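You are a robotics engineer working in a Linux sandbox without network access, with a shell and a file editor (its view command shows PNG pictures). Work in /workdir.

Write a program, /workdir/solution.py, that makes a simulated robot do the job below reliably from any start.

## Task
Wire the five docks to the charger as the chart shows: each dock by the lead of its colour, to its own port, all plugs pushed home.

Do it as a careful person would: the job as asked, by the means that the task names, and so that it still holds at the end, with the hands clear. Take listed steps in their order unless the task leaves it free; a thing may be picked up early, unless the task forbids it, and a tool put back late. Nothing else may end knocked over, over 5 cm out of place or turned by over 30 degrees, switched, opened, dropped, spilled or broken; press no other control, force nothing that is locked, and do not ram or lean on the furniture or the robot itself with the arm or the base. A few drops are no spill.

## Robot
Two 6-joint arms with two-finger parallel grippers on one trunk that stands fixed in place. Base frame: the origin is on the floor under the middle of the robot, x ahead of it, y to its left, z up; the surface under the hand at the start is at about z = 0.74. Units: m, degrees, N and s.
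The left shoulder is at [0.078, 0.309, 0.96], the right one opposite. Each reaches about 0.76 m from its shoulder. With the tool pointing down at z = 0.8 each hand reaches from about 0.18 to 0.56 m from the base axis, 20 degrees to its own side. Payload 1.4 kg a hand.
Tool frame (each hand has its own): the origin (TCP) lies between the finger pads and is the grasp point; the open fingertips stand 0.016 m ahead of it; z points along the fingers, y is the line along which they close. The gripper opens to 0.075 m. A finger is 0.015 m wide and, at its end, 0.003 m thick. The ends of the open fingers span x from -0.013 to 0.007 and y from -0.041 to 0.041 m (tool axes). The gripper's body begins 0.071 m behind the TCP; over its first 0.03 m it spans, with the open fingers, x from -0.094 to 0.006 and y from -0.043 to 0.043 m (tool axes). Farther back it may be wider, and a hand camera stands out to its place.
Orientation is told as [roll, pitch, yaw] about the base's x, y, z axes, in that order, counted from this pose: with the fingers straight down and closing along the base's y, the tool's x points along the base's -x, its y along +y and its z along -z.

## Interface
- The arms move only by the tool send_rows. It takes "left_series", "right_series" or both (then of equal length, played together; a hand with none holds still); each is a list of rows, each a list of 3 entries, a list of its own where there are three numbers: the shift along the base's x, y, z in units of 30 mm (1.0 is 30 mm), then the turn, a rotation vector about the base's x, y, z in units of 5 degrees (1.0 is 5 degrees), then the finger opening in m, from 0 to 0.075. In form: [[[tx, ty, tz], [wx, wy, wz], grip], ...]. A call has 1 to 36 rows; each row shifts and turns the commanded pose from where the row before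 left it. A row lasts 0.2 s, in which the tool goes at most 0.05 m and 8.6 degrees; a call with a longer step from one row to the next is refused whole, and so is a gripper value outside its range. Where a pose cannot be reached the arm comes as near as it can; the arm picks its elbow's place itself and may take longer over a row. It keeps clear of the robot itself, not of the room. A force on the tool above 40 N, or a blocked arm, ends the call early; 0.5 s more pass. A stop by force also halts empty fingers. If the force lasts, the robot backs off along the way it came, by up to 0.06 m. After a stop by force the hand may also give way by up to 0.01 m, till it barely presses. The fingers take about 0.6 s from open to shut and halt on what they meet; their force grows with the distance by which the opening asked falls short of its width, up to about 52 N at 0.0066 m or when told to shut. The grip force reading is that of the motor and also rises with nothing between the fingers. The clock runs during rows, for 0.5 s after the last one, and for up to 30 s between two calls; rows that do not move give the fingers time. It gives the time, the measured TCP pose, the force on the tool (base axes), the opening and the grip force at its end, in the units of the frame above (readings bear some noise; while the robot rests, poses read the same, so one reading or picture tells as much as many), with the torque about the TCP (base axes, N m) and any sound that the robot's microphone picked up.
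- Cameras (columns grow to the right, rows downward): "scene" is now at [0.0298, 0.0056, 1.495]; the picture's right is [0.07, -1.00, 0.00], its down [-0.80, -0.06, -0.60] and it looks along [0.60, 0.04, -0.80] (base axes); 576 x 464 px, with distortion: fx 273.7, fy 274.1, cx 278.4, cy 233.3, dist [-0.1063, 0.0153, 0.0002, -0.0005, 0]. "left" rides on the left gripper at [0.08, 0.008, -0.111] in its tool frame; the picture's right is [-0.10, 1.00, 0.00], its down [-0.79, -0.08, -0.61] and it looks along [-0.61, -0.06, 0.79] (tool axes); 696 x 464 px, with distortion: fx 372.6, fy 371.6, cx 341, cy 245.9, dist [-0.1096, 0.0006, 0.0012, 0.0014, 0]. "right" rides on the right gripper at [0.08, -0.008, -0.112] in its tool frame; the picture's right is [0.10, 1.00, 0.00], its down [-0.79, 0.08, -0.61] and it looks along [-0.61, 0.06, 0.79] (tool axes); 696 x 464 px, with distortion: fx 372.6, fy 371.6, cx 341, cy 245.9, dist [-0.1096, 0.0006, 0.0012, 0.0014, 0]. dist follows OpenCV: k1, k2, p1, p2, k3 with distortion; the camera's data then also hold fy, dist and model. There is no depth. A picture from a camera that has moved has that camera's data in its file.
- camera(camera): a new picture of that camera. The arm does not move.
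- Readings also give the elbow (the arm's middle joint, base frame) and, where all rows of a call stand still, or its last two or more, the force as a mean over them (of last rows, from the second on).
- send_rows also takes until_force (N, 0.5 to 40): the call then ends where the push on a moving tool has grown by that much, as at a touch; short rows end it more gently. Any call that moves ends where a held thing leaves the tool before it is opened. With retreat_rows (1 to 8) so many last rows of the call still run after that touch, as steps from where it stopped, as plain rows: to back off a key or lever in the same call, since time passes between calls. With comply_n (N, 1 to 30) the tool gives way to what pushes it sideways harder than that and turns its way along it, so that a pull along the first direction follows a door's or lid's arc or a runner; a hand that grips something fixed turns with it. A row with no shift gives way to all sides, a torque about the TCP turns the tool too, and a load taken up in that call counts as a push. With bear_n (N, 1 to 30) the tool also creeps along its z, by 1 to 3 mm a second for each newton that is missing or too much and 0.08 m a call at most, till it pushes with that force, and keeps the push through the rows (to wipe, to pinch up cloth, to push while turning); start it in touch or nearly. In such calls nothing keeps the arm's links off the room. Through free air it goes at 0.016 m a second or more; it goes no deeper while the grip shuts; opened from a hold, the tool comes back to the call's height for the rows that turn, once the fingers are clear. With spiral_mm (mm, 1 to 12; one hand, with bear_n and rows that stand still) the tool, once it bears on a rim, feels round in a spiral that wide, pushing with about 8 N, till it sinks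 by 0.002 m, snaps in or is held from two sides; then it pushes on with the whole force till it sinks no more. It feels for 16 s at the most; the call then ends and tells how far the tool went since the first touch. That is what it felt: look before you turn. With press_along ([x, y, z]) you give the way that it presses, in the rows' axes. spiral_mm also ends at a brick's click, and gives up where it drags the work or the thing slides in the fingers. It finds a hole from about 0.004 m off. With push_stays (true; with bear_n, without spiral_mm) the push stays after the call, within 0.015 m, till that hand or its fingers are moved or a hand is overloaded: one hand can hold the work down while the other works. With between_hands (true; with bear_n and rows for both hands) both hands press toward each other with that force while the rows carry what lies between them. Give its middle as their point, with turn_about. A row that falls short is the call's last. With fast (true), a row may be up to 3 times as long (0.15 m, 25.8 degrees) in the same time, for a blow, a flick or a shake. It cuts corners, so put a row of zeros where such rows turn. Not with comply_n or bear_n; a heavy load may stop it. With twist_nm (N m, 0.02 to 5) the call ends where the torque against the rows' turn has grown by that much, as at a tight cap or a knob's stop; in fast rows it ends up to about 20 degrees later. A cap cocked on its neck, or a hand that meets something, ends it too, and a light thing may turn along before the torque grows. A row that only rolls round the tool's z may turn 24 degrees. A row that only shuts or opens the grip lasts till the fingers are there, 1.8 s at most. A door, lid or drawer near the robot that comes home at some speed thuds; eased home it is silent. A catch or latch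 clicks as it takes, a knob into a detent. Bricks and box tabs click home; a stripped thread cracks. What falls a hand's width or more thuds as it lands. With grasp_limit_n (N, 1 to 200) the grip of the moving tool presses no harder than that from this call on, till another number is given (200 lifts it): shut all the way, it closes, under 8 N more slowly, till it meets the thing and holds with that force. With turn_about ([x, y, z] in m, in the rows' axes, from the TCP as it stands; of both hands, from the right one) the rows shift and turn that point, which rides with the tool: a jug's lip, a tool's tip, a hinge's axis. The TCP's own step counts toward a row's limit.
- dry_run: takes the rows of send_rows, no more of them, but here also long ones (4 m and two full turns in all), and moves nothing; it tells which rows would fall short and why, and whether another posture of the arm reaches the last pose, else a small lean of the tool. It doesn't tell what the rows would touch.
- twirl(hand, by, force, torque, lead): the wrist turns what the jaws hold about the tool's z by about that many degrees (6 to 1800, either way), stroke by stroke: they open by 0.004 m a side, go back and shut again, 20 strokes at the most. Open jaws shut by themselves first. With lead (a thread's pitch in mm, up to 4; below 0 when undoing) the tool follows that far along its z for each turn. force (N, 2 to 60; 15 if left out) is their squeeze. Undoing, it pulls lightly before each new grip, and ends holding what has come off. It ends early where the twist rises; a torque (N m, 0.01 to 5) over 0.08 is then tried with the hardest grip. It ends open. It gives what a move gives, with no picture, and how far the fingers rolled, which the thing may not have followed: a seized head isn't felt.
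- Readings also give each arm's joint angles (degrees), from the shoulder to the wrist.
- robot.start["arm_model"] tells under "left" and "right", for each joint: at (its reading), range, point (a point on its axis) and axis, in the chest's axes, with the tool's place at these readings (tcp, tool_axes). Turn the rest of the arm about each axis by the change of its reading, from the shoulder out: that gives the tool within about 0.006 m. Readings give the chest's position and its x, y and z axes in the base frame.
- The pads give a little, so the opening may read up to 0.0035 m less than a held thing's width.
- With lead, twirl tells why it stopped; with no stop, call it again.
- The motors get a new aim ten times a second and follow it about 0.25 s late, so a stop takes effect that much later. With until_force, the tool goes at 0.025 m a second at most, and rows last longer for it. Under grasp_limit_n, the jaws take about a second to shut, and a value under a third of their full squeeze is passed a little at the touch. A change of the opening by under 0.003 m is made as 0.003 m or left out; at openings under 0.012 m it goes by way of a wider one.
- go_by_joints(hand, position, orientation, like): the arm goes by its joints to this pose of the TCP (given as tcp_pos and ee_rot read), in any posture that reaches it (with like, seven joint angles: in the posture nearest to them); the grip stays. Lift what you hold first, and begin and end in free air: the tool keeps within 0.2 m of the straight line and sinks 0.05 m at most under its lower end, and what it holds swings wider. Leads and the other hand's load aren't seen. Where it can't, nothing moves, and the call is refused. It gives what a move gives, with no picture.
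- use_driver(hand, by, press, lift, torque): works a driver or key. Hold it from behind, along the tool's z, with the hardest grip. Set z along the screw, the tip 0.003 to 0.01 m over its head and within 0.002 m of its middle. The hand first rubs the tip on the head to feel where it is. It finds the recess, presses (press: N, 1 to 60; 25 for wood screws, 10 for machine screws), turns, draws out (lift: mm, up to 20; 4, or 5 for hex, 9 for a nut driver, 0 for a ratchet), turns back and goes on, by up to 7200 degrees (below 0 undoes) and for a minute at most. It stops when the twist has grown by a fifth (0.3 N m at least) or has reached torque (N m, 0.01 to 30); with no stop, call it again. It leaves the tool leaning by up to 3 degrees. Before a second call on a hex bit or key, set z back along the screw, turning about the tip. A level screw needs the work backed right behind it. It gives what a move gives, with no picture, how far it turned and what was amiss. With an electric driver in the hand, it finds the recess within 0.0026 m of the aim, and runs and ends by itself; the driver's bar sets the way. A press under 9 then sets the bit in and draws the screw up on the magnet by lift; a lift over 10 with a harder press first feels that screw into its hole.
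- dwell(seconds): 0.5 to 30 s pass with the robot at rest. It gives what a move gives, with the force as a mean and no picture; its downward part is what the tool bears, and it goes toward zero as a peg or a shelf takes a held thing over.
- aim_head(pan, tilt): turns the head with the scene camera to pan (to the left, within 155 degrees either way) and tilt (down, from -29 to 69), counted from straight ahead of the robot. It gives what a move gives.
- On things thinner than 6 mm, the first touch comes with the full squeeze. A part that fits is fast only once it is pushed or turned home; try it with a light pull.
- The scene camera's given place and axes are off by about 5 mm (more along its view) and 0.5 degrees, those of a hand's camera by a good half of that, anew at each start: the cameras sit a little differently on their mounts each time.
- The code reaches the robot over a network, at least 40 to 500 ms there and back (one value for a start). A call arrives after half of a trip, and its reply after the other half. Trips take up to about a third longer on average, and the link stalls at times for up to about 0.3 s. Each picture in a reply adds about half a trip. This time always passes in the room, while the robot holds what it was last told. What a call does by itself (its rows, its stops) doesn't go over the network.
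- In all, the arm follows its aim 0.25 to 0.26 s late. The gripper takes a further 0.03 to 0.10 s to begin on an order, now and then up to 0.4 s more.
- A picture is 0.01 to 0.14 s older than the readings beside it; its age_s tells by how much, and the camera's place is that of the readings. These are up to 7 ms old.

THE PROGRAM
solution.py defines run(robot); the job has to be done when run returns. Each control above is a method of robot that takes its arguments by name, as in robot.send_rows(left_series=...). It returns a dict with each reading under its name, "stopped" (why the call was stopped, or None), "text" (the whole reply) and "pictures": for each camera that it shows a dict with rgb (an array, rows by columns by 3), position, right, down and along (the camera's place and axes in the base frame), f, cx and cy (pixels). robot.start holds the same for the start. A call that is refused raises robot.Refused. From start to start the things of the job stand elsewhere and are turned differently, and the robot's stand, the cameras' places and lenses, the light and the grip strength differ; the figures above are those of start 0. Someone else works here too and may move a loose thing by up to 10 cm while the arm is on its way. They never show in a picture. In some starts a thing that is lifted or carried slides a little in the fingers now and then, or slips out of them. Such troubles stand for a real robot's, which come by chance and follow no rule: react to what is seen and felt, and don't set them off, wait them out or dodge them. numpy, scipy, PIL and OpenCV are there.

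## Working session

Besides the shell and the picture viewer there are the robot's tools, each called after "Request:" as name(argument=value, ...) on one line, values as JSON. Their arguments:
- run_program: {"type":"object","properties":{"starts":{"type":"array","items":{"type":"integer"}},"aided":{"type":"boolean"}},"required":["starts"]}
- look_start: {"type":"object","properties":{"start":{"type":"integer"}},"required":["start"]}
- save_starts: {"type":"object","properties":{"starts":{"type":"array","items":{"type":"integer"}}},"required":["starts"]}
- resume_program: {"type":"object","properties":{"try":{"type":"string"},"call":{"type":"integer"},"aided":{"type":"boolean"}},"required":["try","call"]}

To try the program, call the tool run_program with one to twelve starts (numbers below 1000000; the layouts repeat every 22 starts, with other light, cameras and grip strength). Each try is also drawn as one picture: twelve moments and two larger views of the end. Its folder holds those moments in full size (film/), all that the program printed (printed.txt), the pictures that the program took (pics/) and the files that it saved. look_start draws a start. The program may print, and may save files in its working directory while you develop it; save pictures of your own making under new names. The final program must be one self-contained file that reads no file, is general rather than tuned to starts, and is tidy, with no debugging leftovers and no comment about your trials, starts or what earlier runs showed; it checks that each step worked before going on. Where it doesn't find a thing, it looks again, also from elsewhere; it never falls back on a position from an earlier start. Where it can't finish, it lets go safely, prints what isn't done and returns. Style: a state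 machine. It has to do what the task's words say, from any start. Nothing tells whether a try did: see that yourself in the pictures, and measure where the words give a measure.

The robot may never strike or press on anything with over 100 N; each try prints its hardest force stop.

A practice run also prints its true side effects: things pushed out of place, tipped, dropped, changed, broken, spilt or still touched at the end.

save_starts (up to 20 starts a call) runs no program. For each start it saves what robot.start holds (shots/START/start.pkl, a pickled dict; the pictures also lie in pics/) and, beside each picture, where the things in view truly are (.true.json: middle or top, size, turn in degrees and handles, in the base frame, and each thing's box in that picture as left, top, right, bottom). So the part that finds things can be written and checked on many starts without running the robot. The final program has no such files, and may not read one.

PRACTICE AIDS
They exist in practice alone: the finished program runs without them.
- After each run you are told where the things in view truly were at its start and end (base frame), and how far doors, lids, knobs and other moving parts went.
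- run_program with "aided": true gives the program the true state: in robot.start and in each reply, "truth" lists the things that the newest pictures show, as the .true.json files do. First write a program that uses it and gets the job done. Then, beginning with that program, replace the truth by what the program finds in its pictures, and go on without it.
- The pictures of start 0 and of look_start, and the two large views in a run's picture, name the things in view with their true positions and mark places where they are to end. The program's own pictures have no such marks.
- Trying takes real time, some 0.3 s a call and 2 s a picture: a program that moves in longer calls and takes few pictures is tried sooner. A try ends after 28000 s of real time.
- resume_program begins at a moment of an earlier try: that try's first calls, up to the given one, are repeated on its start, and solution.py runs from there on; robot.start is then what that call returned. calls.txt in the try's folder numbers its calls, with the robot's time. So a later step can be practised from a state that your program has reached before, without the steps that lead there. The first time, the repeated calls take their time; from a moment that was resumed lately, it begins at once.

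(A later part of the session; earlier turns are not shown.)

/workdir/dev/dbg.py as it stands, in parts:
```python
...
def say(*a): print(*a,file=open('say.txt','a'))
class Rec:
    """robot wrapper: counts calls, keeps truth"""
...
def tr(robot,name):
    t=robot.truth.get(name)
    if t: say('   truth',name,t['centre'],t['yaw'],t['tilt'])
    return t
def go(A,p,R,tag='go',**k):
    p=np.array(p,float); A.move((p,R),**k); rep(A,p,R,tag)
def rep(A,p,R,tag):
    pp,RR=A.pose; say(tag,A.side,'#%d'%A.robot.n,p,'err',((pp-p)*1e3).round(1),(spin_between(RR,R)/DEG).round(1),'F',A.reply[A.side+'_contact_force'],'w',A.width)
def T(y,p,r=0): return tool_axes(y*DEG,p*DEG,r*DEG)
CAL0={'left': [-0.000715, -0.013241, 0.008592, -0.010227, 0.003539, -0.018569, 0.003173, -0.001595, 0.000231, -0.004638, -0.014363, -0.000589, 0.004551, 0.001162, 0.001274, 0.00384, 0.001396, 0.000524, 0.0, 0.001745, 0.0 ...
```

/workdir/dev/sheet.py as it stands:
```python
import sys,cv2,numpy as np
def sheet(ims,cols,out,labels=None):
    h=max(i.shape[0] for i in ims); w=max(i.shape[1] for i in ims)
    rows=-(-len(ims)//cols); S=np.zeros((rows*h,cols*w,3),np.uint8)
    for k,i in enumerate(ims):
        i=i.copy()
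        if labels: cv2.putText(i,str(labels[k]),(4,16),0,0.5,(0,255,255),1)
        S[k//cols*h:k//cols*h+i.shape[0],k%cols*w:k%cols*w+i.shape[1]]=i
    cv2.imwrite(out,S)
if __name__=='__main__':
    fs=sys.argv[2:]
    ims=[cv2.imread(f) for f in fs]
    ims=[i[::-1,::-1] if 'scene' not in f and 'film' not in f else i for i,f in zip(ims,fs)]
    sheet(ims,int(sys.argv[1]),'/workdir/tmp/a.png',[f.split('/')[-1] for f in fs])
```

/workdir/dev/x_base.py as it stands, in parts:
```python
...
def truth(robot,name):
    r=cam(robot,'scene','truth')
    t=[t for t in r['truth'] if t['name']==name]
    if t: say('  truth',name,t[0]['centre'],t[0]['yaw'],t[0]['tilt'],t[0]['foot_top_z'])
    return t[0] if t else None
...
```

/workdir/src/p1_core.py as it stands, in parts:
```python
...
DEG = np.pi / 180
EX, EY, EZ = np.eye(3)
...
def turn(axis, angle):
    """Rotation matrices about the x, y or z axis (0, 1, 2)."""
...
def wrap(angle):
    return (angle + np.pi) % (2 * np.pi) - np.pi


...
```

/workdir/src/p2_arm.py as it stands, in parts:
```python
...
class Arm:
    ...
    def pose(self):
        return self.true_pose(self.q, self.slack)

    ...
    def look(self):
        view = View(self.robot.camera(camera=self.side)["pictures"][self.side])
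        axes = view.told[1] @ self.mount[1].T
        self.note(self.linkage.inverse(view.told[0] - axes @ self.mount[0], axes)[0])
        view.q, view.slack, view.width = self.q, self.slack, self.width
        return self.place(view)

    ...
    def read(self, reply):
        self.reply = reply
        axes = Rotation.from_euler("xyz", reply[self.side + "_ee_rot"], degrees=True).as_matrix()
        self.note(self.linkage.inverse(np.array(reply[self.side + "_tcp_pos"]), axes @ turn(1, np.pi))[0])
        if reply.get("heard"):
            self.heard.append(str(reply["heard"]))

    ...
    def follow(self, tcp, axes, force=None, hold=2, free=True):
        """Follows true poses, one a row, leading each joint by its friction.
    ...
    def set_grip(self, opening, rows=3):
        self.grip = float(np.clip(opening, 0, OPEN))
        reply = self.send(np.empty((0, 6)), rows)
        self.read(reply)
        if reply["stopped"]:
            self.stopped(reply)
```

View /workdir/tmp/a.png

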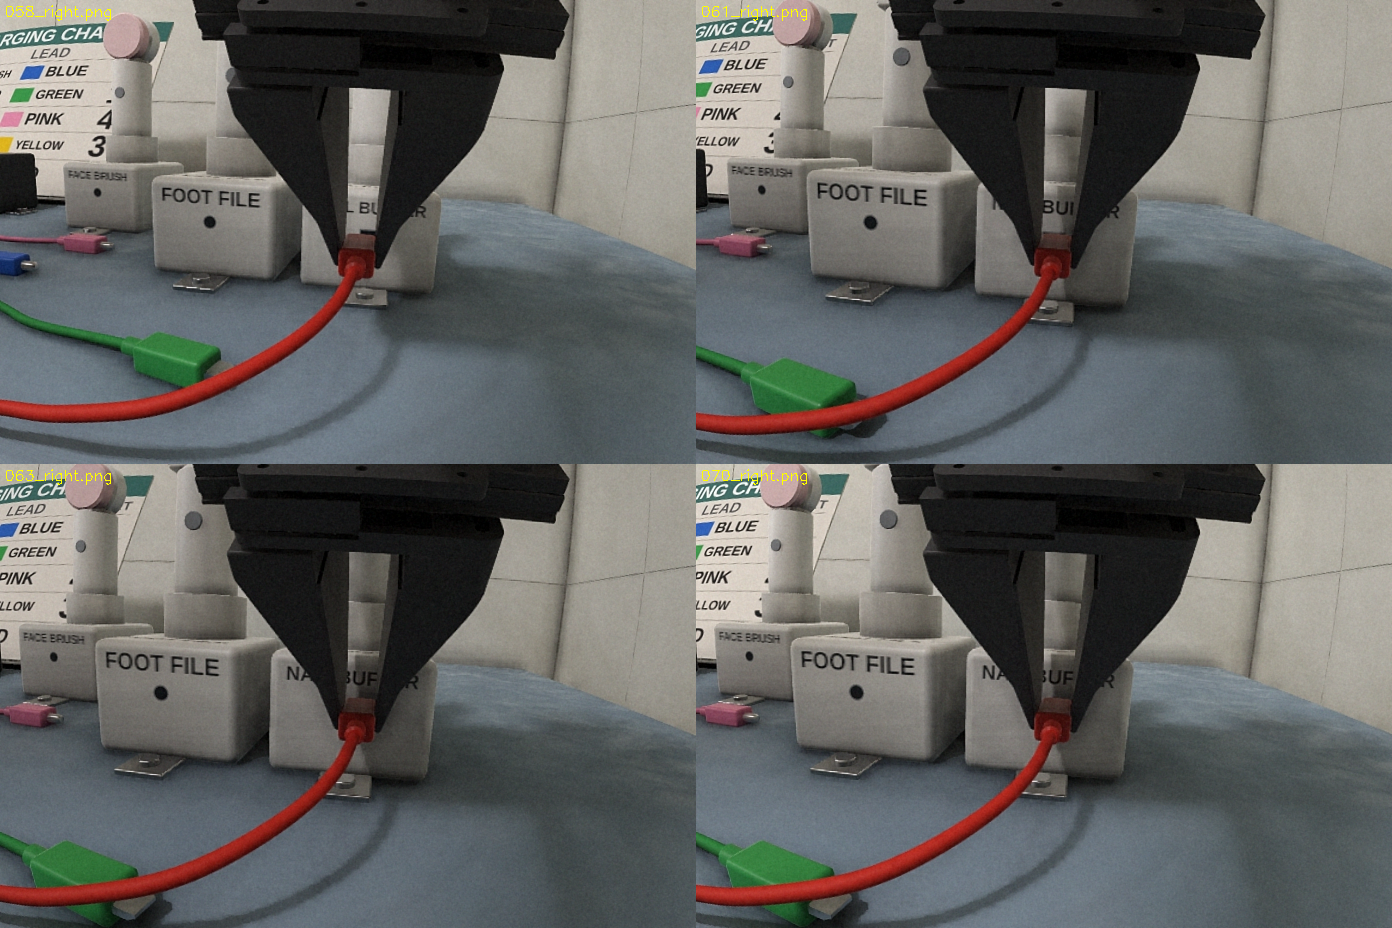

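```bash
cd /workdir && cat > dev/y3.py <<'EOF'
def where(robot,name):
    robot.truth.pop(name,None); robot.camera(camera='scene')
    if name not in robot.truth: robot.camera(camera='left')
    if name not in robot.truth: robot.camera(camera='right')
    return tr(robot,name)
def pick(robot,A,name,pitch,width,ahead=0.008,rev=False,z=0.7545):
    t=where(robot,name); yaw=wrap((t['yaw']+90)*DEG)/DEG; c=np.array(t['centre']); c[2]=0.7455; f=turn(2,yaw*DEG)[:,0]
    ty=wrap((yaw+180*rev)*DEG)/DEG
    R=T(ty,pitch); p=c-f*ahead; p[2]=z; A.grip=width+0.016
    go(A,p+EZ*0.07,R); A.look(); go(A,p,R,step=0.012); A.look(); A.set_grip(0,4); A.look(); tr(robot,name)
    go(A,p+EZ*0.04,R,step=0.015); A.look(); tr(robot,name)
    return ty
def place(robot,A,name,p,R):
    p=np.array(p); go(A,p+EZ*0.04,R,step=0.02); robot.camera(camera='scene'); go(A,p,R,step=0.012); tr(robot,name); A.set_grip(A.width+0.016,3); A.look(); tr(robot,name); go(A,p+EZ*0.08,R); A.look(); tr(robot,name)
def insert(robot,A,name,face,R):
    go(A,face+[-0.06,0,0.012],R); A.look(); t=tr(robot,name)
    off=np.array(t['centre'])-A.pose[0]; say('off',off)
    q=face-EX*0.024-off
    for k in range(6):
        go(A,q-EX*0.022,R,step=0.012,tag='back'); A.look()
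        n=6; tcp=np.linspace(q-EX*0.018,q+EX*0.003,n); A.follow(tcp,np.array([R]*n),force=(np.array([0,0,0,0,1.5,3])[:,None]*EX,q+off+EX*0.02),hold=3); rep(A,q,R,'PECK'); A.look(); t=tr(robot,name)
        miss=np.array(t['centre'])-face; miss[0]=0
        if abs(miss).max()<0.0013: break
        q=q-miss
    A.heard.clear()
    for f in (6,9,12,15,18,21,24,27):
        st=A.follow((q+EX*0.006)[None],R[None],force=(f*EX[None],q+off+EX*0.02),hold=1); rep(A,q,R,'PUSH %d'%f); A.look(); tr(robot,name)
        if A.heard or st: break
    p,Rn=A.pose
    A.follow(p[None],Rn[None],hold=3); rep(A,q,R,'relax')
    A.set_grip(A.width+0.012,3); A.look(); tr(robot,name)
    go(A,p+[-0.01,0,0.04],R); A.look(); tr(robot,name)
    go(A,p+[-0.08,0,0.10],R); robot.camera(camera='scene')
def run(robot):
    robot=Rec(robot); L,A=Arm(robot,'left'),Arm(robot,'right')
    for a in(L,A): a.model=np.array(CAL0[a.side])
    R=T(0,42)
    go(A,[0.25,-0.5,1.0],T(0,0))
    for col,py,dy in (('blue',0.031,0.38),('green',0.067,0.29)):
        name=col+' flat plug'
        go(L,[0.35,0.25,0.9],T(45,0))
        pick(robot,L,name,0,0.017,z=0.759)
        place(robot,L,name,[0.425,0.12,0.759],T(-10,0))
        pick(robot,L,name,42,0.017)
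        go(L,[0.46,py,0.80],R)
        insert(robot,L,name,np.array([0.565,py,0.7745]),R)
        go(L,[0.35,0.3,0.95],T(0,10)); go(L,[0.25,0.5,1.0],T(0,0))
        name=col+' small plug'
        go(A,[0.33,-0.3,0.9],T(-45,0))
        pick(robot,A,name,0,0.013,z=0.759)
        place(robot,A,name,[0.36,0.10,0.759],T(15,0))
        go(A,[0.33,-0.3,0.95],T(0,0)); go(A,[0.25,-0.5,1.0],T(0,0))
        go(L,[0.35,0.2,0.9],T(0,20))
        pick(robot,L,name,42,0.013)
        go(L,[0.39,0.25,0.80],R); robot.camera(camera='scene')
        insert(robot,L,name,np.array([0.4845,dy,0.7745]),R)
EOF
cat src/p1_core.py src/p2_arm.py dev/dbg.py dev/y3.py > solution.py
```

```text
(no output)
```

Request:
run_program(starts=[0], aided=true)

```text
start 0: the program crashed; ended at 145 s after 90 calls; force stops 0; side effects: charge blue lead b is still touched; charge green lead is still touched; picture: runs/019_start0/film.png
truly, at the start (base frame, m): blue lead middle [0.449, -0.026, 0.743]; blue flat plug middle [0.45, 0.218, 0.745], turned -1.0 degrees; blue small plug middle [0.456, -0.27, 0.746], turned -178.0 degrees; green lead middle [0.451, -0.186, 0.744]; green flat plug middle [0.519, 0.048, 0.746], turned -17.0 degrees; green small plug middle [0.393, -0.422, 0.745], turned 166.0 degrees; pink lead middle [0.514, -0.037, 0.742]; pink flat plug middle [0.516, 0.209, 0.745], turned 0.0 degrees; pink small plug middle [0.511, -0.283, 0.745], turned 180.0 degrees; yellow lead middle [0.332, -0.012, 0.742]; yellow flat plug middle [0.344, 0.234, 0.745], turned -3.0 degrees; yellow small plug middle [0.32, -0.258, 0.745], turned 177.0 degrees; red lead middle [0.389, -0.079, 0.742]; red flat plug middle [0.402, 0.167, 0.745], turned -3.0 degrees; red small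 plug middle [0.377, -0.323, 0.745], turned 177.0 degrees; cordless toothbrush middle [0.533, 0.38, 0.883], turned -90.0 degrees
truly, at the end (base frame, m): blue lead middle [0.391, 0.13, 0.746]; blue flat plug middle [0.554, 0.043, 0.746], turned -171.0 degrees; blue small plug middle [0.359, 0.089, 0.746], turned -85.0 degrees; green lead middle [0.356, -0.009, 0.746]; green flat plug middle [0.468, 0.078, 0.746], turned -117.0 degrees; green small plug middle [0.392, -0.228, 0.746], turned -160.0 degrees; pink lead middle [0.506, -0.035, 0.742]; pink flat plug middle [0.516, 0.209, 0.745], turned 0.0 degrees; pink small plug middle [0.511, -0.281, 0.745], turned -180.0 degrees; yellow lead middle [0.331, -0.011, 0.742]; yellow flat plug middle [0.344, 0.234, 0.745], turned -3.0 degrees; yellow small plug middle [0.32, -0.258, 0.745], turned 177.0 degrees; red lead middle [0.387, -0.074, 0.742]; red flat plug middle [0.395, 0.174, 0.745], turned -1.0 degrees; red small plug middle [0.376, -0.319, 0.745], turned 180.0 degrees; cordless flosser middle [0.533, 0.29, 0.881], turned -90.0 degrees
Traceback (most recent call last):
  File "solution.py", line 457, in run
    place(robot,A,name,[0.36,0.10,0.759],T(15,0))
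    ~~~~~^^^^^^^^^^^^^^^^^^^^^^^^^^^^^^^^^^^^^^^^
  File "solution.py", line 420, in place
    p=np.array(p); go(A,p+EZ*0.04,R,step=0.02); robot.camera(camera='scene'); go(A,p,R,step=0.012); tr(robot,name); A.set_grip(A.width+0.016,3); A.look(); tr(robot,name); go(A,p+EZ*0.08,R); A.look(); tr(robot,name)
                                                                                                                                                                           ~~^^^^^^^^^^^^^^^
  File "solution.py", line 402, in go
    p=np.array(p,float); A.move((p,R),**k); rep(A,p,R,tag)
                         ~~~~~~^^^^^^^^^^^
  File "solution.py", line 371, in move
    stop = self.follow(*self.sweep([self.pose, *poses], step, twist), hold=hold, free=free)
  File "solution.py", line 315, in follow
    raise Setback("a pose is out of reach")
<run_path>.Setback: a pose is out of reach
```

```bash
cd /workdir && cat runs/019_start0/say.txt | cut -c1-170; ls runs/019_start0/pics | grep scene.png
```

```text
go right #1 [ 0.25 -0.5   1.  ] err [-0.2  0.2 -1.3] [0.7 0.4 0.1] F [-1.3, 3.3, -2.1] w 0.075
go left #2 [0.35 0.25 0.9 ] err [-3.1 -0.6 -1. ] [-0.2  0.9  0. ] F [-1.4, 1.9, 2.6] w 0.075
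   truth blue flat plug [0.45, 0.218, 0.745] -1.0 90
go left #4 [0.4499 0.21   0.829 ] err [1.2 0.4 1.7] [ 0.2 -0.7 -0.2] F [-6.6, 2.0, 1.8] w 0.0332
go left #6 [0.4499 0.21   0.759 ] err [-0.8  0.3 -0.3] [0.2 0.2 0.1] F [0.4, 0.0, 3.1] w 0.0332
   truth blue flat plug [0.445, 0.219, 0.746] -3.0 90
go left #10 [0.4499 0.21   0.799 ] err [ 1.5  0.  -0.6] [ 0.1 -0.2 -0. ] F [0.1, 0.1, -4.0] w 0.016
   truth blue flat plug [0.449, 0.219, 0.786] -3.0 90
go left #12 [0.425 0.12  0.799] err [ 0.3 -0.8 -1. ] [-0.2  0.1  0. ] F [-6.4, 2.9, 0.1] w 0.016
go left #14 [0.425 0.12  0.759] err [-0.8  0.   1.1] [-0.   0.1  0.1] F [-1.0, 1.3, 3.2] w 0.016
   truth blue flat plug [0.43, 0.122, 0.747] -102.0 90
   truth blue flat plug [0.431, 0.127, 0.746] -78.0 87
go left #17 [0.425 0.12  0.839] err [ 0.7 -0.7  1.6] [-0.2 -0.4 -0. ] F [1.4, -0.9, -3.3] w 0.0318
   truth blue flat plug [0.429, 0.134, 0.746] -65.0 87
   truth blue flat plug [0.429, 0.134, 0.746] -65.0 87
go left #20 [0.4217 0.1306 0.8245] err [1.8 0.2 0.2] [-0.2 -0.4  0.2] F [5.5, -2.9, -2.1] w 0.0318
go left #22 [0.4217 0.1306 0.7545] err [-0.5 -1.   0.6] [ 0.1 -0.1 -0. ] F [-0.9, -0.3, 4.2] w 0.0318
   truth blue flat plug [0.428, 0.138, 0.746] -66.0 87
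go left #26 [0.4217 0.1306 0.7945] err [-1.1  1.3 -1.3] [ 0.5  0.4 -0.2] F [-0.3, -0.4, -5.0] w 0.0162
   truth blue flat plug [0.428, 0.14, 0.785] -66.0 86
go left #28 [0.46  0.031 0.8  ] err [ 0.7 -1.  -0.4] [ 0.3 -0.2 -0.1] F [-3.7, 3.6, 2.7] w 0.016
go left #29 [0.505  0.031  0.7865] err [-0.6  1.4  0.2] [ 0.1  0.1 -0. ] F [-6.6, 5.0, 1.5] w 0.016
   truth blue flat plug [0.514, 0.036, 0.779] -91.0 87
off [ 0.0099  0.0035 -0.0076]
back left #31 [0.5091 0.0275 0.7821] err [ 0.5  1.  -0.2] [0.1 0.1 0.3] F [-6.6, 7.2, 2.7] w 0.016
PECK left #33 [0.5311 0.0275 0.7821] err [4.4 0.9 1.3] [ 0.1  0.  -0.1] F [-10.8, 3.5, 2.2] w 0.016
   truth blue flat plug [0.544, 0.032, 0.776] -92.0 86
back left #35 [0.5091 0.0265 0.7806] err [ 0.3  0.5 -0.5] [0.2 0.1 0.2] F [8.1, -5.2, -3.8] w 0.016
PECK left #37 [0.5311 0.0265 0.7806] err [3.6 0.6 3.2] [-0.1 -0.3 -0. ] F [-11.1, 5.3, 3.5] w 0.016
   truth blue flat plug [0.543, 0.031, 0.776] -92.0 85
back left #39 [0.5091 0.0265 0.7791] err [-0.3  0.7 -0.1] [-0.2  0.1 -0.1] F [6.9, -3.7, -3.6] w 0.016
PECK left #41 [0.5311 0.0265 0.7791] err [3.9 0.9 4.5] [ 0.3 -0.3 -0. ] F [-13.2, 7.0, 4.4] w 0.016
   truth blue flat plug [0.543, 0.031, 0.776] -92.0 85
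back left #43 [0.5091 0.0265 0.7776] err [-0.8  0.7 -1.3] [0.2 0.  0.1] F [7.9, -3.5, -4.4] w 0.016
PECK left #45 [0.5311 0.0265 0.7776] err [2.7 0.1 3.5] [-0.1 -0.2 -0. ] F [-13.2, 6.1, 3.3] w 0.016
   truth blue flat plug [0.542, 0.03, 0.773] -92.0 85
back left #47 [0.5091 0.0275 0.7791] err [ 0.7  0.5 -0.4] [-0.3 -0.  -0.2] F [6.5, -4.3, -3.4] w 0.016
PECK left #49 [0.5311 0.0275 0.7791] err [3.9 0.3 4.4] [ 0.1 -0.3  0.2] F [-13.5, 5.9, 2.2] w 0.016
   truth blue flat plug [0.543, 0.031, 0.776] -91.0 85
back left #51 [0.5091 0.0275 0.7776] err [ 0.6 -0.2  0.4] [0.1 0.  0.2] F [8.0, -5.6, -2.9] w 0.016
PECK left #53 [0.5311 0.0275 0.7776] err [3.  1.3 2.5] [0.4 0.2 0.2] F [-13.9, 5.8, 3.8] w 0.016
   truth blue flat plug [0.542, 0.033, 0.772] -91.0 85
PUSH 6 left #55 [0.5311 0.0255 0.7801] err [3.9 3.6 1. ] [0.7 0.6 0.2] F [-16.0, 7.1, 2.4] w 0.016
   truth blue flat plug [0.542, 0.032, 0.772] -91.0 84
PUSH 9 left #57 [0.5311 0.0255 0.7801] err [4.6 3.3 1.4] [0.5 0.4 0.4] F [-20.3, 9.4, 3.0] w 0.016
   truth blue flat plug [0.542, 0.032, 0.772] -91.0 84
PUSH 12 left #59 [0.5311 0.0255 0.7801] err [5.1 3.4 2. ] [0.6 0.4 0.3] F [-21.4, 8.2, 2.8] w 0.016
   truth blue flat plug [0.542, 0.033, 0.772] -92.0 84
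PUSH 15 left #61 [0.5311 0.0255 0.7801] err [5.9 3.6 2.2] [0.7 0.2 0.5] F [-20.8, 6.4, 3.5] w 0.016
   truth blue flat plug [0.542, 0.033, 0.772] -92.0 84
PUSH 18 left #63 [0.5311 0.0255 0.7801] err [6.8 4.2 2.6] [0.7 0.1 0.5] F [-23.4, 5.7, 4.1] w 0.016
   truth blue flat plug [0.542, 0.033, 0.772] -92.0 84
STOP stopped in row 2 (left hand): the arm was blocked; the commanded pose is now the measured one
PUSH 21 left #65 [0.5311 0.0255 0.7801] err [4.5 5.5 0.9] [1.  0.7 0.3] F [1.2, -1.0, -0.6] w 0.016
   truth blue flat plug [0.542, 0.033, 0.772] -92.0 84
relax left #67 [0.5311 0.0255 0.7801] err [4.  5.9 0.6] [1.  0.8 0.3] F [-3.0, 1.3, 0.2] w 0.016
   truth blue flat plug [0.542, 0.043, 0.75] -114.0 72
go left #70 [0.5248 0.0316 0.8205] err [4.8 0.  4.4] [-0.6 -0.9  0.5] F [7.1, -4.9, -3.0] w 0.028
   truth blue flat plug [0.542, 0.043, 0.75] -114.0 72
go left #72 [0.4548 0.0316 0.8805] err [ 2.2  2.8 -0.5] [ 0.1 -0.3  0.9] F [7.4, -4.1, -1.8] w 0.028
go left #74 [0.35 0.3  0.95] err [2.4 0.4 1.5] [ 0.2 -0.3  0.7] F [-6.0, -2.1, -2.2] w 0.028
go left #75 [0.25 0.5  1.  ] err [ 3.2 -2.2  0.2] [-0.6 -0.3  0.1] F [-3.9, -5.1, -3.8] w 0.028
go right #76 [ 0.33 -0.3   0.9 ] err [-2.1 -1.1  1.2] [-0.4  0.2 -0. ] F [-0.2, -2.1, 2.5] w 0.075
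   truth blue small plug [0.458, -0.276, 0.745] 175.0 90
go right #78 [ 0.4587 -0.268   0.829 ] err [ 0.3 -0.6  0.2] [-0.1  0.   0.1] F [-7.4, -1.1, 1.1] w 0.0294
go right #80 [ 0.4587 -0.268   0.759 ] err [ 1.5 -0.3  2. ] [-0.2 -0.2 -0.2] F [-0.4, -0.7, 3.7] w 0.0294
   truth blue small plug [0.455, -0.276, 0.746] 175.0 90
go right #84 [ 0.4587 -0.268   0.799 ] err [-3.6  0.2 -2.6] [-0.   0.9 -0.1] F [-0.2, 0.3, -4.0] w 0.0118
   truth blue small plug [0.451, -0.276, 0.78] 175.0 90
go right #86 [0.36  0.1   0.799] err [-0.9 -0.4  1. ] [ 0.   0.1 -0.5] F [-8.3, -12.6, 0.1] w 0.0118
go right #88 [0.36  0.1   0.759] err [-3.4 -3.2  4.5] [-0.7  0.5  0.2] F [-3.0, -5.0, 5.8] w 0.0118
   truth blue small plug [0.359, 0.095, 0.746] -75.0 90
   truth blue small plug [0.359, 0.089, 0.746] -85.0 88
000_scene.png
004_scene.png
017_scene.png
024_scene.png
090_scene.png
095_scene.png
107_scene.png
```

```bash
cd /workdir && ls runs/019_start0/pics | grep png | tail -14 | tr '\n' ' '; python3 dev/sheet.py 2 runs/019_start0/pics/{095_scene,107_scene}.png $(ls runs/019_start0/pics/*_right.png | sed -n 2,5p)
```

```text
075_left.png 077_left.png 079_left.png 082_left.png 085_left.png 088_left.png 090_scene.png 095_scene.png 097_right.png 100_right.png 102_right.png 104_right.png 107_scene.png 110_right.png 
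```

View /workdir/tmp/a.png

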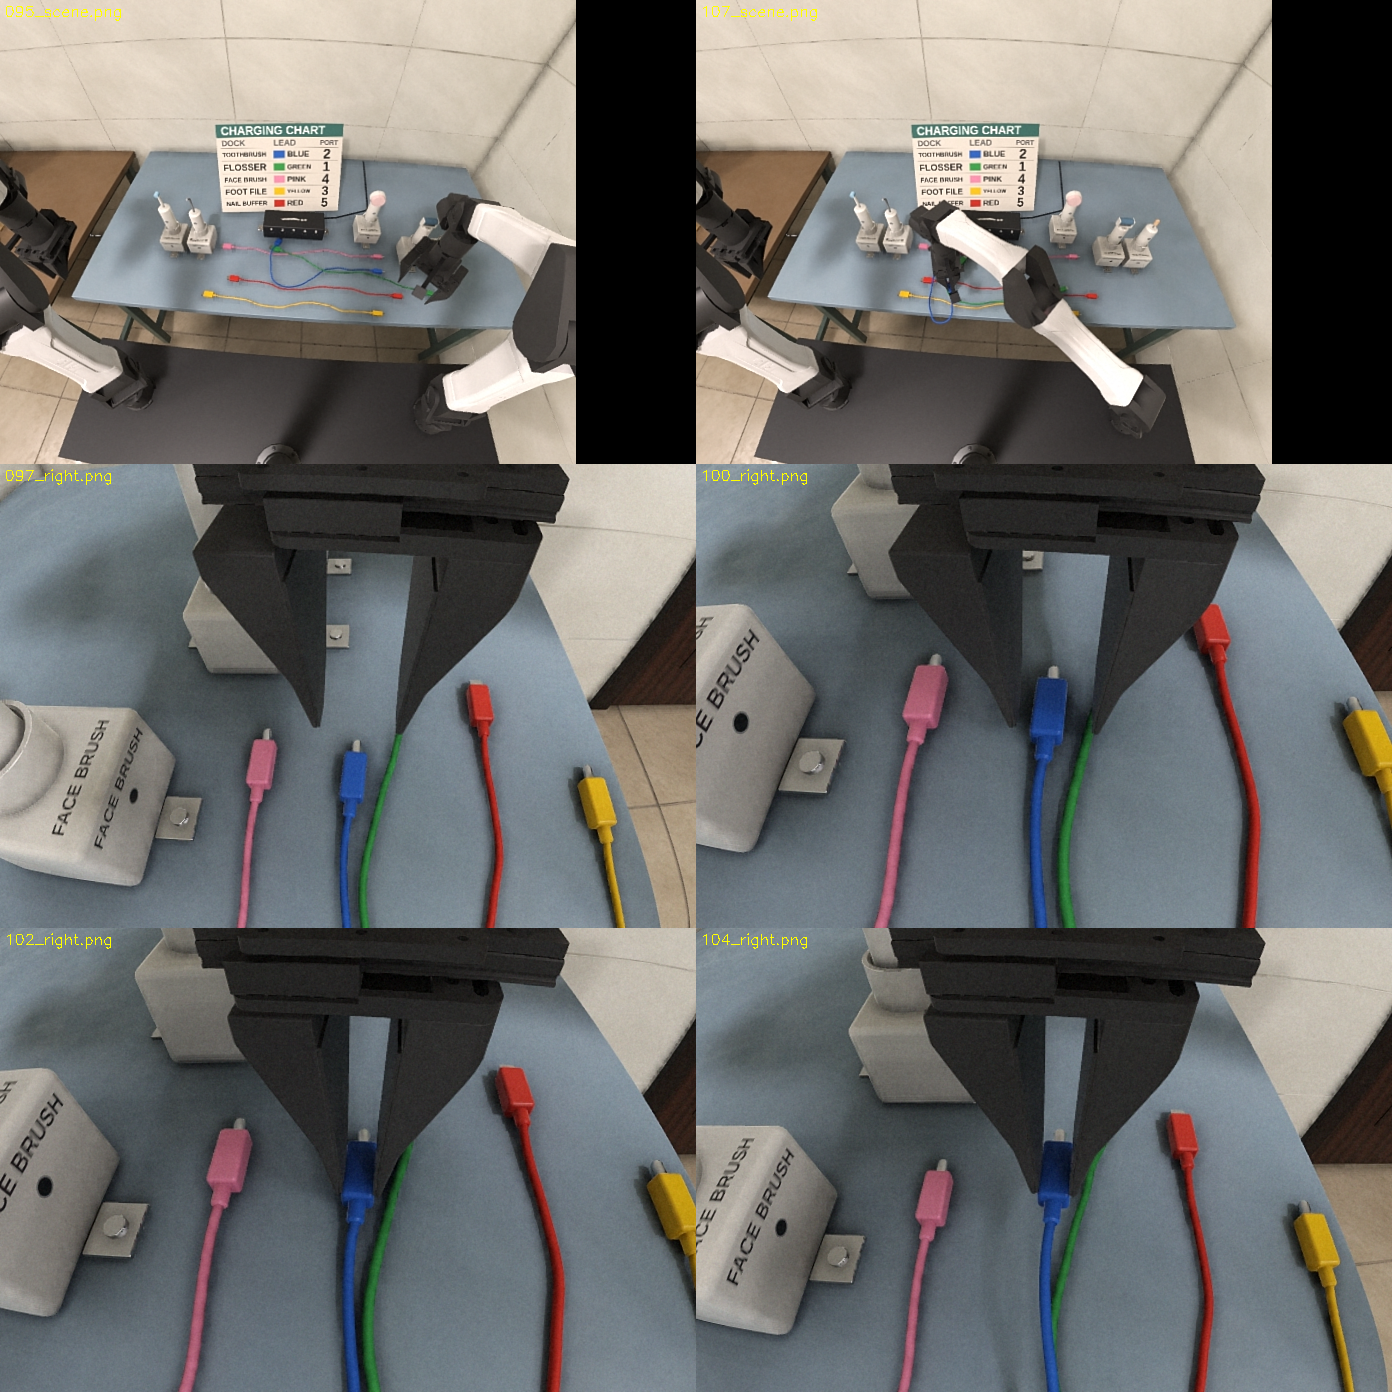

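```bash
cd /workdir && python3 - <<'EOF'
s=open('dev/y3.py').read()
s=s.replace("miss=np.array(t['centre'])-face; miss[0]=0","miss=np.array(t['centre'])+0.023*np.array([1,np.sin((t['yaw']+90)*DEG),np.sin((t['tilt']-90)*DEG)])-face; miss[0]=0")
s=s.replace("0.7745","0.774").replace("go(A,p+EZ*0.08,R); A.look(); tr(robot,name)\ndef insert","go(A,p+[0,-0.02*(A.side=='right'),0.05],R); A.look(); tr(robot,name)\ndef insert")
s=s.replace("rep(A,q,R,'PUSH %d'%f);","rep(A,q,R,'PUSH %d'%f); say('     lag',(cmd(A)/DEG).round(1));")
s=s.replace("[0.36,0.10,0.759]","[0.36,0.08,0.759]")
s=s.replace("st=A.follow((q+EX*0.006)[None]","st=A.follow((q+EX*0.006)[None]")
s="def cmd(A): return A.command-A.q\n"+s
open('dev/y3.py','w').write(s)
EOF
cat src/p1_core.py src/p2_arm.py dev/dbg.py dev/y3.py > solution.py; grep -n "PUSH\|STOP" runs/01[2-4]_start0/say.txt | cut -c1-220 | head -30
```

```text
runs/013_start0/say.txt:26:STOP stopped in row 6 (left hand): the force on the tool passed its limit at 45 N (the readings are from after the stop); the commanded pose is now the measured one
runs/014_start0/say.txt:20:STOP stopped in row 6 (right hand): the force on the tool passed its limit at 40 N (the readings are from after the stop); the commanded pose is now the measured one
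```

Request:
run_program(starts=[0], aided=true)

```text
start 0: the program ran to its end; ended at 351 s after 223 calls; force stops 0; side effects: none; picture: runs/020_start0/film.png
truly, at the start (base frame, m): blue lead middle [0.449, -0.026, 0.743]; blue flat plug middle [0.45, 0.218, 0.745], turned -1.0 degrees; blue small plug middle [0.456, -0.27, 0.746], turned -178.0 degrees; green lead middle [0.451, -0.186, 0.744]; green flat plug middle [0.519, 0.048, 0.746], turned -17.0 degrees; green small plug middle [0.393, -0.422, 0.745], turned 166.0 degrees; pink lead middle [0.514, -0.037, 0.742]; pink flat plug middle [0.516, 0.209, 0.745], turned 0.0 degrees; pink small plug middle [0.511, -0.283, 0.745], turned 180.0 degrees; yellow lead middle [0.332, -0.012, 0.742]; yellow flat plug middle [0.344, 0.234, 0.745], turned -3.0 degrees; yellow small plug middle [0.32, -0.258, 0.745], turned 177.0 degrees; red lead middle [0.389, -0.079, 0.742]; red flat plug middle [0.402, 0.167, 0.745], turned -3.0 degrees; red small plug middle [0.377, -0.323, 0.745], turned 177.0 degrees; cordless toothbrush middle [0.533, 0.38, 0.883], turned -90.0 degrees
truly, at the end (base frame, m): blue lead middle [0.405, 0.241, 0.755]; blue flat plug middle [0.519, 0.052, 0.745], turned 54.0 degrees; blue small plug middle [0.466, 0.38, 0.775], turned -90.0 degrees; green lead middle [0.407, 0.213, 0.76]; green flat plug middle [0.545, 0.07, 0.776], turned -99.0 degrees; green small plug middle [0.466, 0.291, 0.772], turned -91.0 degrees; pink lead middle [0.462, -0.01, 0.742]; pink flat plug middle [0.521, 0.21, 0.745], turned -40.0 degrees; pink small plug middle [0.504, -0.248, 0.745], turned -164.0 degrees; yellow lead middle [0.284, -0.017, 0.732]; yellow flat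 plug middle [0.374, 0.165, 0.748], turned -66.0 degrees; yellow small plug middle [0.319, -0.249, 0.746], turned -168.0 degrees; red lead middle [0.38, -0.038, 0.742]; red flat plug middle [0.412, 0.206, 0.745], turned -8.0 degrees; red small plug middle [0.374, -0.283, 0.745], turned -175.0 degrees; cordless flosser middle [0.533, 0.29, 0.881], turned -90.0 degrees
```

```bash
cd /workdir && cat runs/020_start0/say.txt | grep -v "^go\|^back" | cut -c1-150 | awk '/PUSH|PECK|relax/{printf "%s ",$0; next} /lag/{printf "%s ",$0; next}{print}' | sed -e 's/\[0\.[0-9]* *-*0\.[0-9]* *0\.[0-9]* *\] err/err/' -e 's/  */ /g' | cut -c1-210; ls runs/020_start0/pics | grep scene.png | tr '\n' ' '
```

```text
 truth blue flat plug [0.45, 0.218, 0.745] -1.0 90
 truth blue flat plug [0.448, 0.219, 0.745] -3.0 90
 truth blue flat plug [0.446, 0.219, 0.783] -3.0 90
 truth blue flat plug [0.431, 0.123, 0.747] -101.0 90
 truth blue flat plug [0.433, 0.129, 0.746] -78.0 87
 truth blue flat plug [0.43, 0.137, 0.746] -64.0 87
 truth blue flat plug [0.43, 0.137, 0.746] -64.0 87
 truth blue flat plug [0.43, 0.141, 0.747] -66.0 86
 truth blue flat plug [0.428, 0.143, 0.785] -66.0 86
 truth blue flat plug [0.512, 0.038, 0.777] -91.0 85
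off [ 0.0094 0.0041 -0.0084]
PECK left #33 err [2.8 0.2 1.8] [0.3 0.3 0.1] F [-12.5, 5.1, 2.6] w 0.016 truth blue flat plug [0.543, 0.031, 0.776] -92.0 85
PUSH 6 left #35 err [5.3 1.4 2.1] [ 0.5 0.2 -0. ] F [-18.3, 7.8, 3.6] w 0.016 lag [ 1.5 0.7 -2.3 -8.1 -1.7 0.2] truth blue flat plug [0.544, 0.031, 0.776] -92.0 85
PUSH 9 left #37 err [5.9 1.5 2.4] [0.4 0.1 0.1] F [-16.1, 2.9, 3.5] w 0.016 lag [ 1.8 0.4 -2.5 -11.4 -2.9 -0.5] truth blue flat plug [0.544, 0.031, 0.776] -92.0 85
PUSH 12 left #39 err [6.5 1.9 2.6] [ 0.3 -0. 0.3] F [-15.6, 2.3, 4.3] w 0.016 lag [ 2.4 0. -2.2 -14.6 -4.1 -0. ] truth blue flat plug [0.544, 0.031, 0.776] -92.0 85
PUSH 15 left #41 err [7. 1.8 3. ] [ 0.3 -0.1 0.2] F [-16.6, 2.7, 4.9] w 0.016 lag [ 2.2 -0.3 -2.9 -18. -5.3 0.2] truth blue flat plug [0.544, 0.031, 0.776] -92.0 85
PUSH 18 left #43 err [7.9 2. 3.6] [ 0.3 -0.3 0.4] F [-21.5, 3.5, 4.8] w 0.016 lag [ 2.8 -0.7 -3.6 -21.3 -6.4 0.4] truth blue flat plug [0.544, 0.031, 0.776] -92.0 85
STOP stopped in row 2 (left hand): the arm was blocked; the commanded pose is now the measured one
PUSH 21 left #45 err [6. 2.9 2.3] [0.6 0.2 0. ] F [1.0, -1.6, 0.5] w 0.016 lag [0. 0. 0. 0. 0. 0.] truth blue flat plug [0.544, 0.031, 0.776] -92.0 85
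relax left #47 err [5.2 3.4 1.8] [0.7 0.4 0.1] F [-0.6, -1.0, -0.5] w 0.016 truth blue flat plug [0.542, 0.046, 0.751] -113.0 76
 truth blue flat plug [0.542, 0.046, 0.751] -113.0 76
 truth blue small plug [0.458, -0.275, 0.745] 171.0 90
 truth blue small plug [0.453, -0.275, 0.746] 171.0 90
 truth blue small plug [0.454, -0.275, 0.783] 171.0 90
 truth blue small plug [0.364, 0.077, 0.746] -75.0 91
 truth blue small plug [0.366, 0.073, 0.746] -61.0 88
 truth blue small plug [0.368, 0.069, 0.747] -64.0 86
 truth blue small plug [0.368, 0.069, 0.747] -64.0 86
 truth blue small plug [0.366, 0.073, 0.747] -66.0 86
 truth blue small plug [0.369, 0.077, 0.784] -65.0 86
 truth blue small plug [0.432, 0.382, 0.777] -91.0 86
off [ 0.0076 0.0037 -0.0076]
PECK left #91 err [5.3 0.6 1.3] [ 0.3 -0.6 -0.1] F [-9.5, -0.4, 3.4] w 0.012 truth blue small plug [0.464, 0.38, 0.776] -91.0 86
PUSH 6 left #93 err [7.1 0.3 1.8] [ 0. -0.6 -0. ] F [-15.4, -1.0, 4.7] w 0.012 lag [-1. 0.2 -2.5 -5.9 1.3 0.4] truth blue small plug [0.466, 0.38, 0.776] -91.0 85
PUSH 9 left #95 err [8.2 0.5 2.7] [ 0.1 -0.5 -0.1] F [-18.6, -1.6, 5.4] w 0.012 lag [ -0.9 -0.2 -3.2 -10.4 1.2 0.7] truth blue small plug [0.466, 0.38, 0.776] -91.0 85
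PUSH 12 left #97 err [8.9 0.4 3. ] [ 0.1 -0.7 -0.1] F [-16.9, 0.1, 4.6] w 0.012 lag [ -1. -0.7 -3.2 -13.9 1.8 0.9] truth blue small plug [0.466, 0.38, 0.776] -91.0 85
PUSH 15 left #99 err [10.1 0.4 3.5] [ 0.1 -0.9 -0.1] F [-20.0, -1.1, 5.8] w 0.012 lag [ -1.2 -1.2 -4.1 -17.7 2.3 0.5] truth blue small plug [0.466, 0.38, 0.776] -91.0 85
STOP stopped in row 2 (left hand): the arm was blocked; the commanded pose is now the measured one
PUSH 18 left #101 err [7.5 0.4 1.9] [ 0.1 -0.2 0.1] F [-1.5, -0.2, -0.9] w 0.012 lag [0. 0. 0. 0. 0. 0.] truth blue small plug [0.467, 0.38, 0.776] -91.0 85
relax left #103 err [7. 0.1 1.6] [ 0. -0.1 -0.1] F [1.5, 0.5, -0.2] w 0.012 truth blue small plug [0.466, 0.38, 0.776] -91.0 86
 truth blue small plug [0.466, 0.38, 0.776] -91.0 86
 truth green flat plug [0.452, 0.106, 0.748] -159.0 83
 truth green flat plug [0.455, 0.107, 0.748] -161.0 83
 truth green flat plug [0.452, 0.108, 0.786] -161.0 83
 truth green flat plug [0.429, 0.122, 0.751] -102.0 83
 truth green flat plug [0.438, 0.111, 0.75] -141.0 85
 truth green flat plug [0.437, 0.112, 0.751] -142.0 82
 truth green flat plug [0.437, 0.112, 0.751] -142.0 82
 truth green flat plug [0.435, 0.107, 0.751] -145.0 83
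 truth green flat plug [0.44, 0.108, 0.791] -144.0 83
 truth green flat plug [0.518, 0.073, 0.78] -92.0 83
off [ 0.0143 0.0032 -0.0015]
PECK left #141 err [3.9 0.6 2.5] [ 0.4 -0.2 0. ] F [-9.6, 3.3, 4.6] w 0.0162 truth green flat plug [0.544, 0.068, 0.777] -92.0 84
PUSH 6 left #143 err [5. 0.8 2.9] [0.4 0. 0.2] F [-16.3, 5.3, 4.1] w 0.0162 lag [ 1.5 1. -2.2 -6.2 -0.9 -1. ] truth green flat plug [0.544, 0.068, 0.777] -92.0 83
PUSH 9 left #145 err [6.3 1.3 3.4] [ 0.3 -0.2 0.2] F [-21.7, 5.2, 5.5] w 0.0162 lag [ 1.9 0.6 -3. -11.2 -2.1 -0.6] truth green flat plug [0.544, 0.068, 0.777] -92.0 83
PUSH 12 left #147 err [7.1 1. 3.8] [ 0.3 -0.3 0.3] F [-26.2, 6.7, 4.1] w 0.0162 lag [ 2.2 0.2 -3.6 -14.7 -3. -0.4] truth green flat plug [0.544, 0.067, 0.777] -92.0 83
PUSH 15 left #149 err [7.7 1.3 4.1] [ 0.3 -0.4 0.3] F [-22.9, 4.1, 5.5] w 0.0162 lag [ 2.7 -0.2 -4. -17.9 -4. -0.3] truth green flat plug [0.544, 0.067, 0.777] -92.0 83
PUSH 18 left #151 err [8.4 1.6 4.5] [ 0.2 -0.5 0.5] F [-26.7, 4.3, 4.8] w 0.0162 lag [ 3.2 -0.6 -4.8 -21.3 -5.1 -0.1] truth green flat plug [0.544, 0.067, 0.777] -92.0 83
PUSH 21 left #153 err [9. 1.7 4.9] [ 0.2 -0.7 0.6] F [-25.4, 4.6, 5.9] w 0.0162 lag [ 2.8 -0.9 -4.6 -24.5 -6. -0. ] truth green flat plug [0.544, 0.067, 0.777] -92.0 83
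STOP stopped in row 2 (left hand): the arm was blocked; the commanded pose is now the measured one
PUSH 24 left #155 err [7.3 2.7 3.3] [ 0.4 -0.3 0.4] F [-1.4, 0.9, 0.2] w 0.0162 lag [0. 0. 0. 0. 0. 0.] truth green flat plug [0.545, 0.067, 0.776] -92.0 83
relax left #157 err [6.3 3. 2.7] [ 0.3 -0.1 0.6] F [0.3, -0.4, -0.2] w 0.0162 truth green flat plug [0.545, 0.069, 0.776] -95.0 85
 truth green flat plug [0.545, 0.069, 0.776] -95.0 85
 truth green small plug [0.382, -0.003, 0.746] -125.0 89
 truth green small plug [0.38, -0.006, 0.746] -125.0 89
 truth green small plug [0.378, -0.007, 0.785] -125.0 89
 truth green small plug [0.365, 0.079, 0.748] -75.0 89
 truth green small plug [0.364, 0.076, 0.749] -78.0 93
 truth green small plug [0.364, 0.076, 0.749] -78.0 93
 truth green small plug [0.364, 0.076, 0.749] -78.0 93
 truth green small plug [0.366, 0.08, 0.748] -80.0 96
 truth green small plug [0.367, 0.081, 0.784] -80.0 96
 truth green small plug [0.438, 0.293, 0.779] -91.0 96
off [ 0.0117 0.0039 -0.0063]
PECK left #201 err [3.1 0.3 0.9] [-0. -0.2 -0.4] F [-9.2, -0.9, 3.1] w 0.012 truth green small plug [0.463, 0.29, 0.775] -92.0 96
PECK left #205 err [3.3 0.8 0.4] [ 0.1 -0.4 -0.2] F [-10.3, -0.8, 4.0] w 0.012 truth green small plug [0.464, 0.291, 0.771] -92.0 97
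PUSH 6 left #207 err [5.7 0.7 1.4] [ 0. -0.1 0.1] F [-15.1, 1.7, 5.9] w 0.012 lag [-0.7 0.3 -2.5 -6.6 -0.4 -0. ] truth green small plug [0.465, 0.291, 0.772] -91.0 96
PUSH 9 left #209 err [7. 0.7 1.9] [ 0.1 -0.4 0.1] F [-20.0, 1.4, 6.6] w 0.012 lag [ -0.4 -0.3 -3.5 -11.5 -0. 0.4] truth green small plug [0.465, 0.291, 0.772] -91.0 96
PUSH 12 left #211 err [8.1 0.5 2.6] [ 0. -0.6 0.1] F [-20.7, 0.5, 6.9] w 0.012 lag [ -0.4 -0.7 -4.1 -15.3 -0.1 0.7] truth green small plug [0.466, 0.291, 0.772] -91.0 96
PUSH 15 left #213 err [9.1 0.4 3. ] [ 0. -0.7 0.1] F [-23.2, 0.0, 4.8] w 0.012 lag [ -0.2 -1.2 -5. -18. -0.1 0.8] truth green small plug [0.466, 0.291, 0.772] -91.0 96
STOP stopped in row 2 (left hand): the arm was blocked; the commanded pose is now the measured one
PUSH 18 left #215 err [5.9 0.7 1.2] [0.1 0. 0.1] F [-0.1, -0.3, 0.2] w 0.012 lag [0. 0. 0. 0. 0. 0.] truth green small plug [0.466, 0.291, 0.772] -91.0 96
relax left #217 err [5.4 0.4 0.9] [ 0.1 0.1 -0.1] F [0.1, -0.9, 0.5] w 0.012 truth green small plug [0.466, 0.291, 0.772] -91.0 96
 truth green small plug [0.466, 0.291, 0.772] -91.0 96
000_scene.png 004_scene.png 017_scene.png 024_scene.png 065_scene.png 070_scene.png 083_scene.png 094_scene.png 106_scene.png 132_scene.png 134_scene.png 145_scene.png 151_scene.png 190_scene.png 194_scene.png 205_scene.png 215_scene.png 225_scene.png 253_scene.png 
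```

```bash
cd /workdir && tail -32 runs/014_start0/say.txt | cut -c1-220; tail -25 dev/x8.py; grep -n "def force\|def push" -A14 dev/x_base.py | head -60; python3 dev/sheet.py 2 runs/020_start0/pics/{106,132,215,253}_scene.png
```

```text
go right [ 0.527  -0.0058  0.7826] err [2.  1.8 5.1] [ 0.2 -0.2  0.2] F [-7.0, -4.7, 1.2] w 0.016 51.6
go right [ 0.535  -0.0058  0.7826] err [0.9 0.5 3.8] [ 0.3 -0.3  0.1] F [-7.9, -5.2, 2.3] w 0.016 52.0
  truth yellow flat plug [0.536, -0.004, 0.778] -89.0 91 [0.772, 0.784]
push1 right [ 0.543  -0.0058  0.7826] err [-0.4  0.9  2.8] [-0.   0.   0.2] F [-10.1, -7.5, 1.6] w 0.016 51.5
  truth yellow flat plug [0.542, -0.003, 0.777] -89.0 90 [0.771, 0.782]
push3 right [ 0.5436 -0.0058  0.7826] err [-0.3  0.1  3. ] [-0.1 -0.1 -0. ] F [-10.1, -3.6, 2.8] w 0.016 51.7
  truth yellow flat plug [0.542, -0.003, 0.777] -89.0 90 [0.771, 0.782]
push6 right [ 0.5444 -0.0058  0.7826] err [ 0.3 -1.5  3.8] [-0.2 -0.3  0.1] F [-15.0, -6.1, 1.7] w 0.016 51.8
  truth yellow flat plug [0.542, -0.003, 0.777] -89.0 90 [0.771, 0.782]
push9 right [ 0.5457 -0.0058  0.7826] err [-0.4 -2.   4.4] [-0.6 -0.  -0.1] F [-18.8, -8.2, 3.1] w 0.016 52.3
  truth yellow flat plug [0.542, -0.003, 0.777] -89.0 90 [0.771, 0.782]
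push12 right [ 0.5462 -0.0058  0.7826] err [ 0.3 -3.2  4.7] [-0.7 -0.1 -0.2] F [-24.3, -9.5, 4.3] w 0.016 51.8
  truth yellow flat plug [0.542, -0.003, 0.777] -89.0 90 [0.771, 0.782]
push15 right [ 0.5475 -0.0058  0.7826] err [ 0.  -4.7  5.4] [-0.8 -0.3 -0.2] F [-27.9, -10.6, 4.6] w 0.016 51.9
  truth yellow flat plug [0.542, -0.003, 0.777] -89.0 90 [0.771, 0.782]
push18 right [ 0.5485 -0.0058  0.7826] err [-0.2 -5.1  6.2] [-1.  -0.3 -0.3] F [-31.7, -11.1, 4.0] w 0.016 51.8
  truth yellow flat plug [0.542, -0.003, 0.777] -89.0 90 [0.771, 0.783]
push21 right [ 0.5494 -0.0058  0.7826] err [ 0.2 -6.4  6.6] [-1.2 -0.3 -0.5] F [-34.1, -10.6, 3.2] w 0.016 52.0
  truth yellow flat plug [0.542, -0.003, 0.777] -89.0 90 [0.771, 0.783]
STOP stopped in row 6 (right hand): the force on the tool passed its limit at 40 N (the readings are from after the stop); the commanded pose is now the measured one
EXTRA {'stopped in row 6 (right hand)': 'the force on the tool passed its limit at 40 N (the readings are from after the stop); the commanded pose is now the measured one'}
push24 right [ 0.5505 -0.0058  0.7826] err [-6.3 -0.6  3.2] [-0.8  0.7  0.2] F [3.7, 5.2, -0.5] w 0.016 51.5
  truth yellow flat plug [0.542, -0.005, 0.776] -89.0 90 [0.77, 0.782]
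X=np.array([1.,0,0])
def run(robot):
    L,H=resume(robot); name='yellow flat plug'
    try:
        R=tool_R(0,42); off=np.array([0.0,0.0008,-0.0086]); S=np.array([0.543,-0.005,0.774])
        H.go(S-off-X*0.016,R,step=0.006); H.go(S-off-X*0.008,R,step=0.004); tr(cam(robot,'right','pre'),name)
        for f in (1,3,6,9,12,15,18,21,24):
            p=H.pose()[0]; t=S-off; t[0]=max(t[0],p[0]+0.001)
            r=H.go(t,R,step=0.003,force=(X*f,S+X*0.02),tag='push%d'%f,hold=3); tr(cam(robot,'right','push'),name)
            if r['stopped'] or r.get('heard'): break
    finally:
        pickle.dump(LOG,open('log.pkl','wb'))
```

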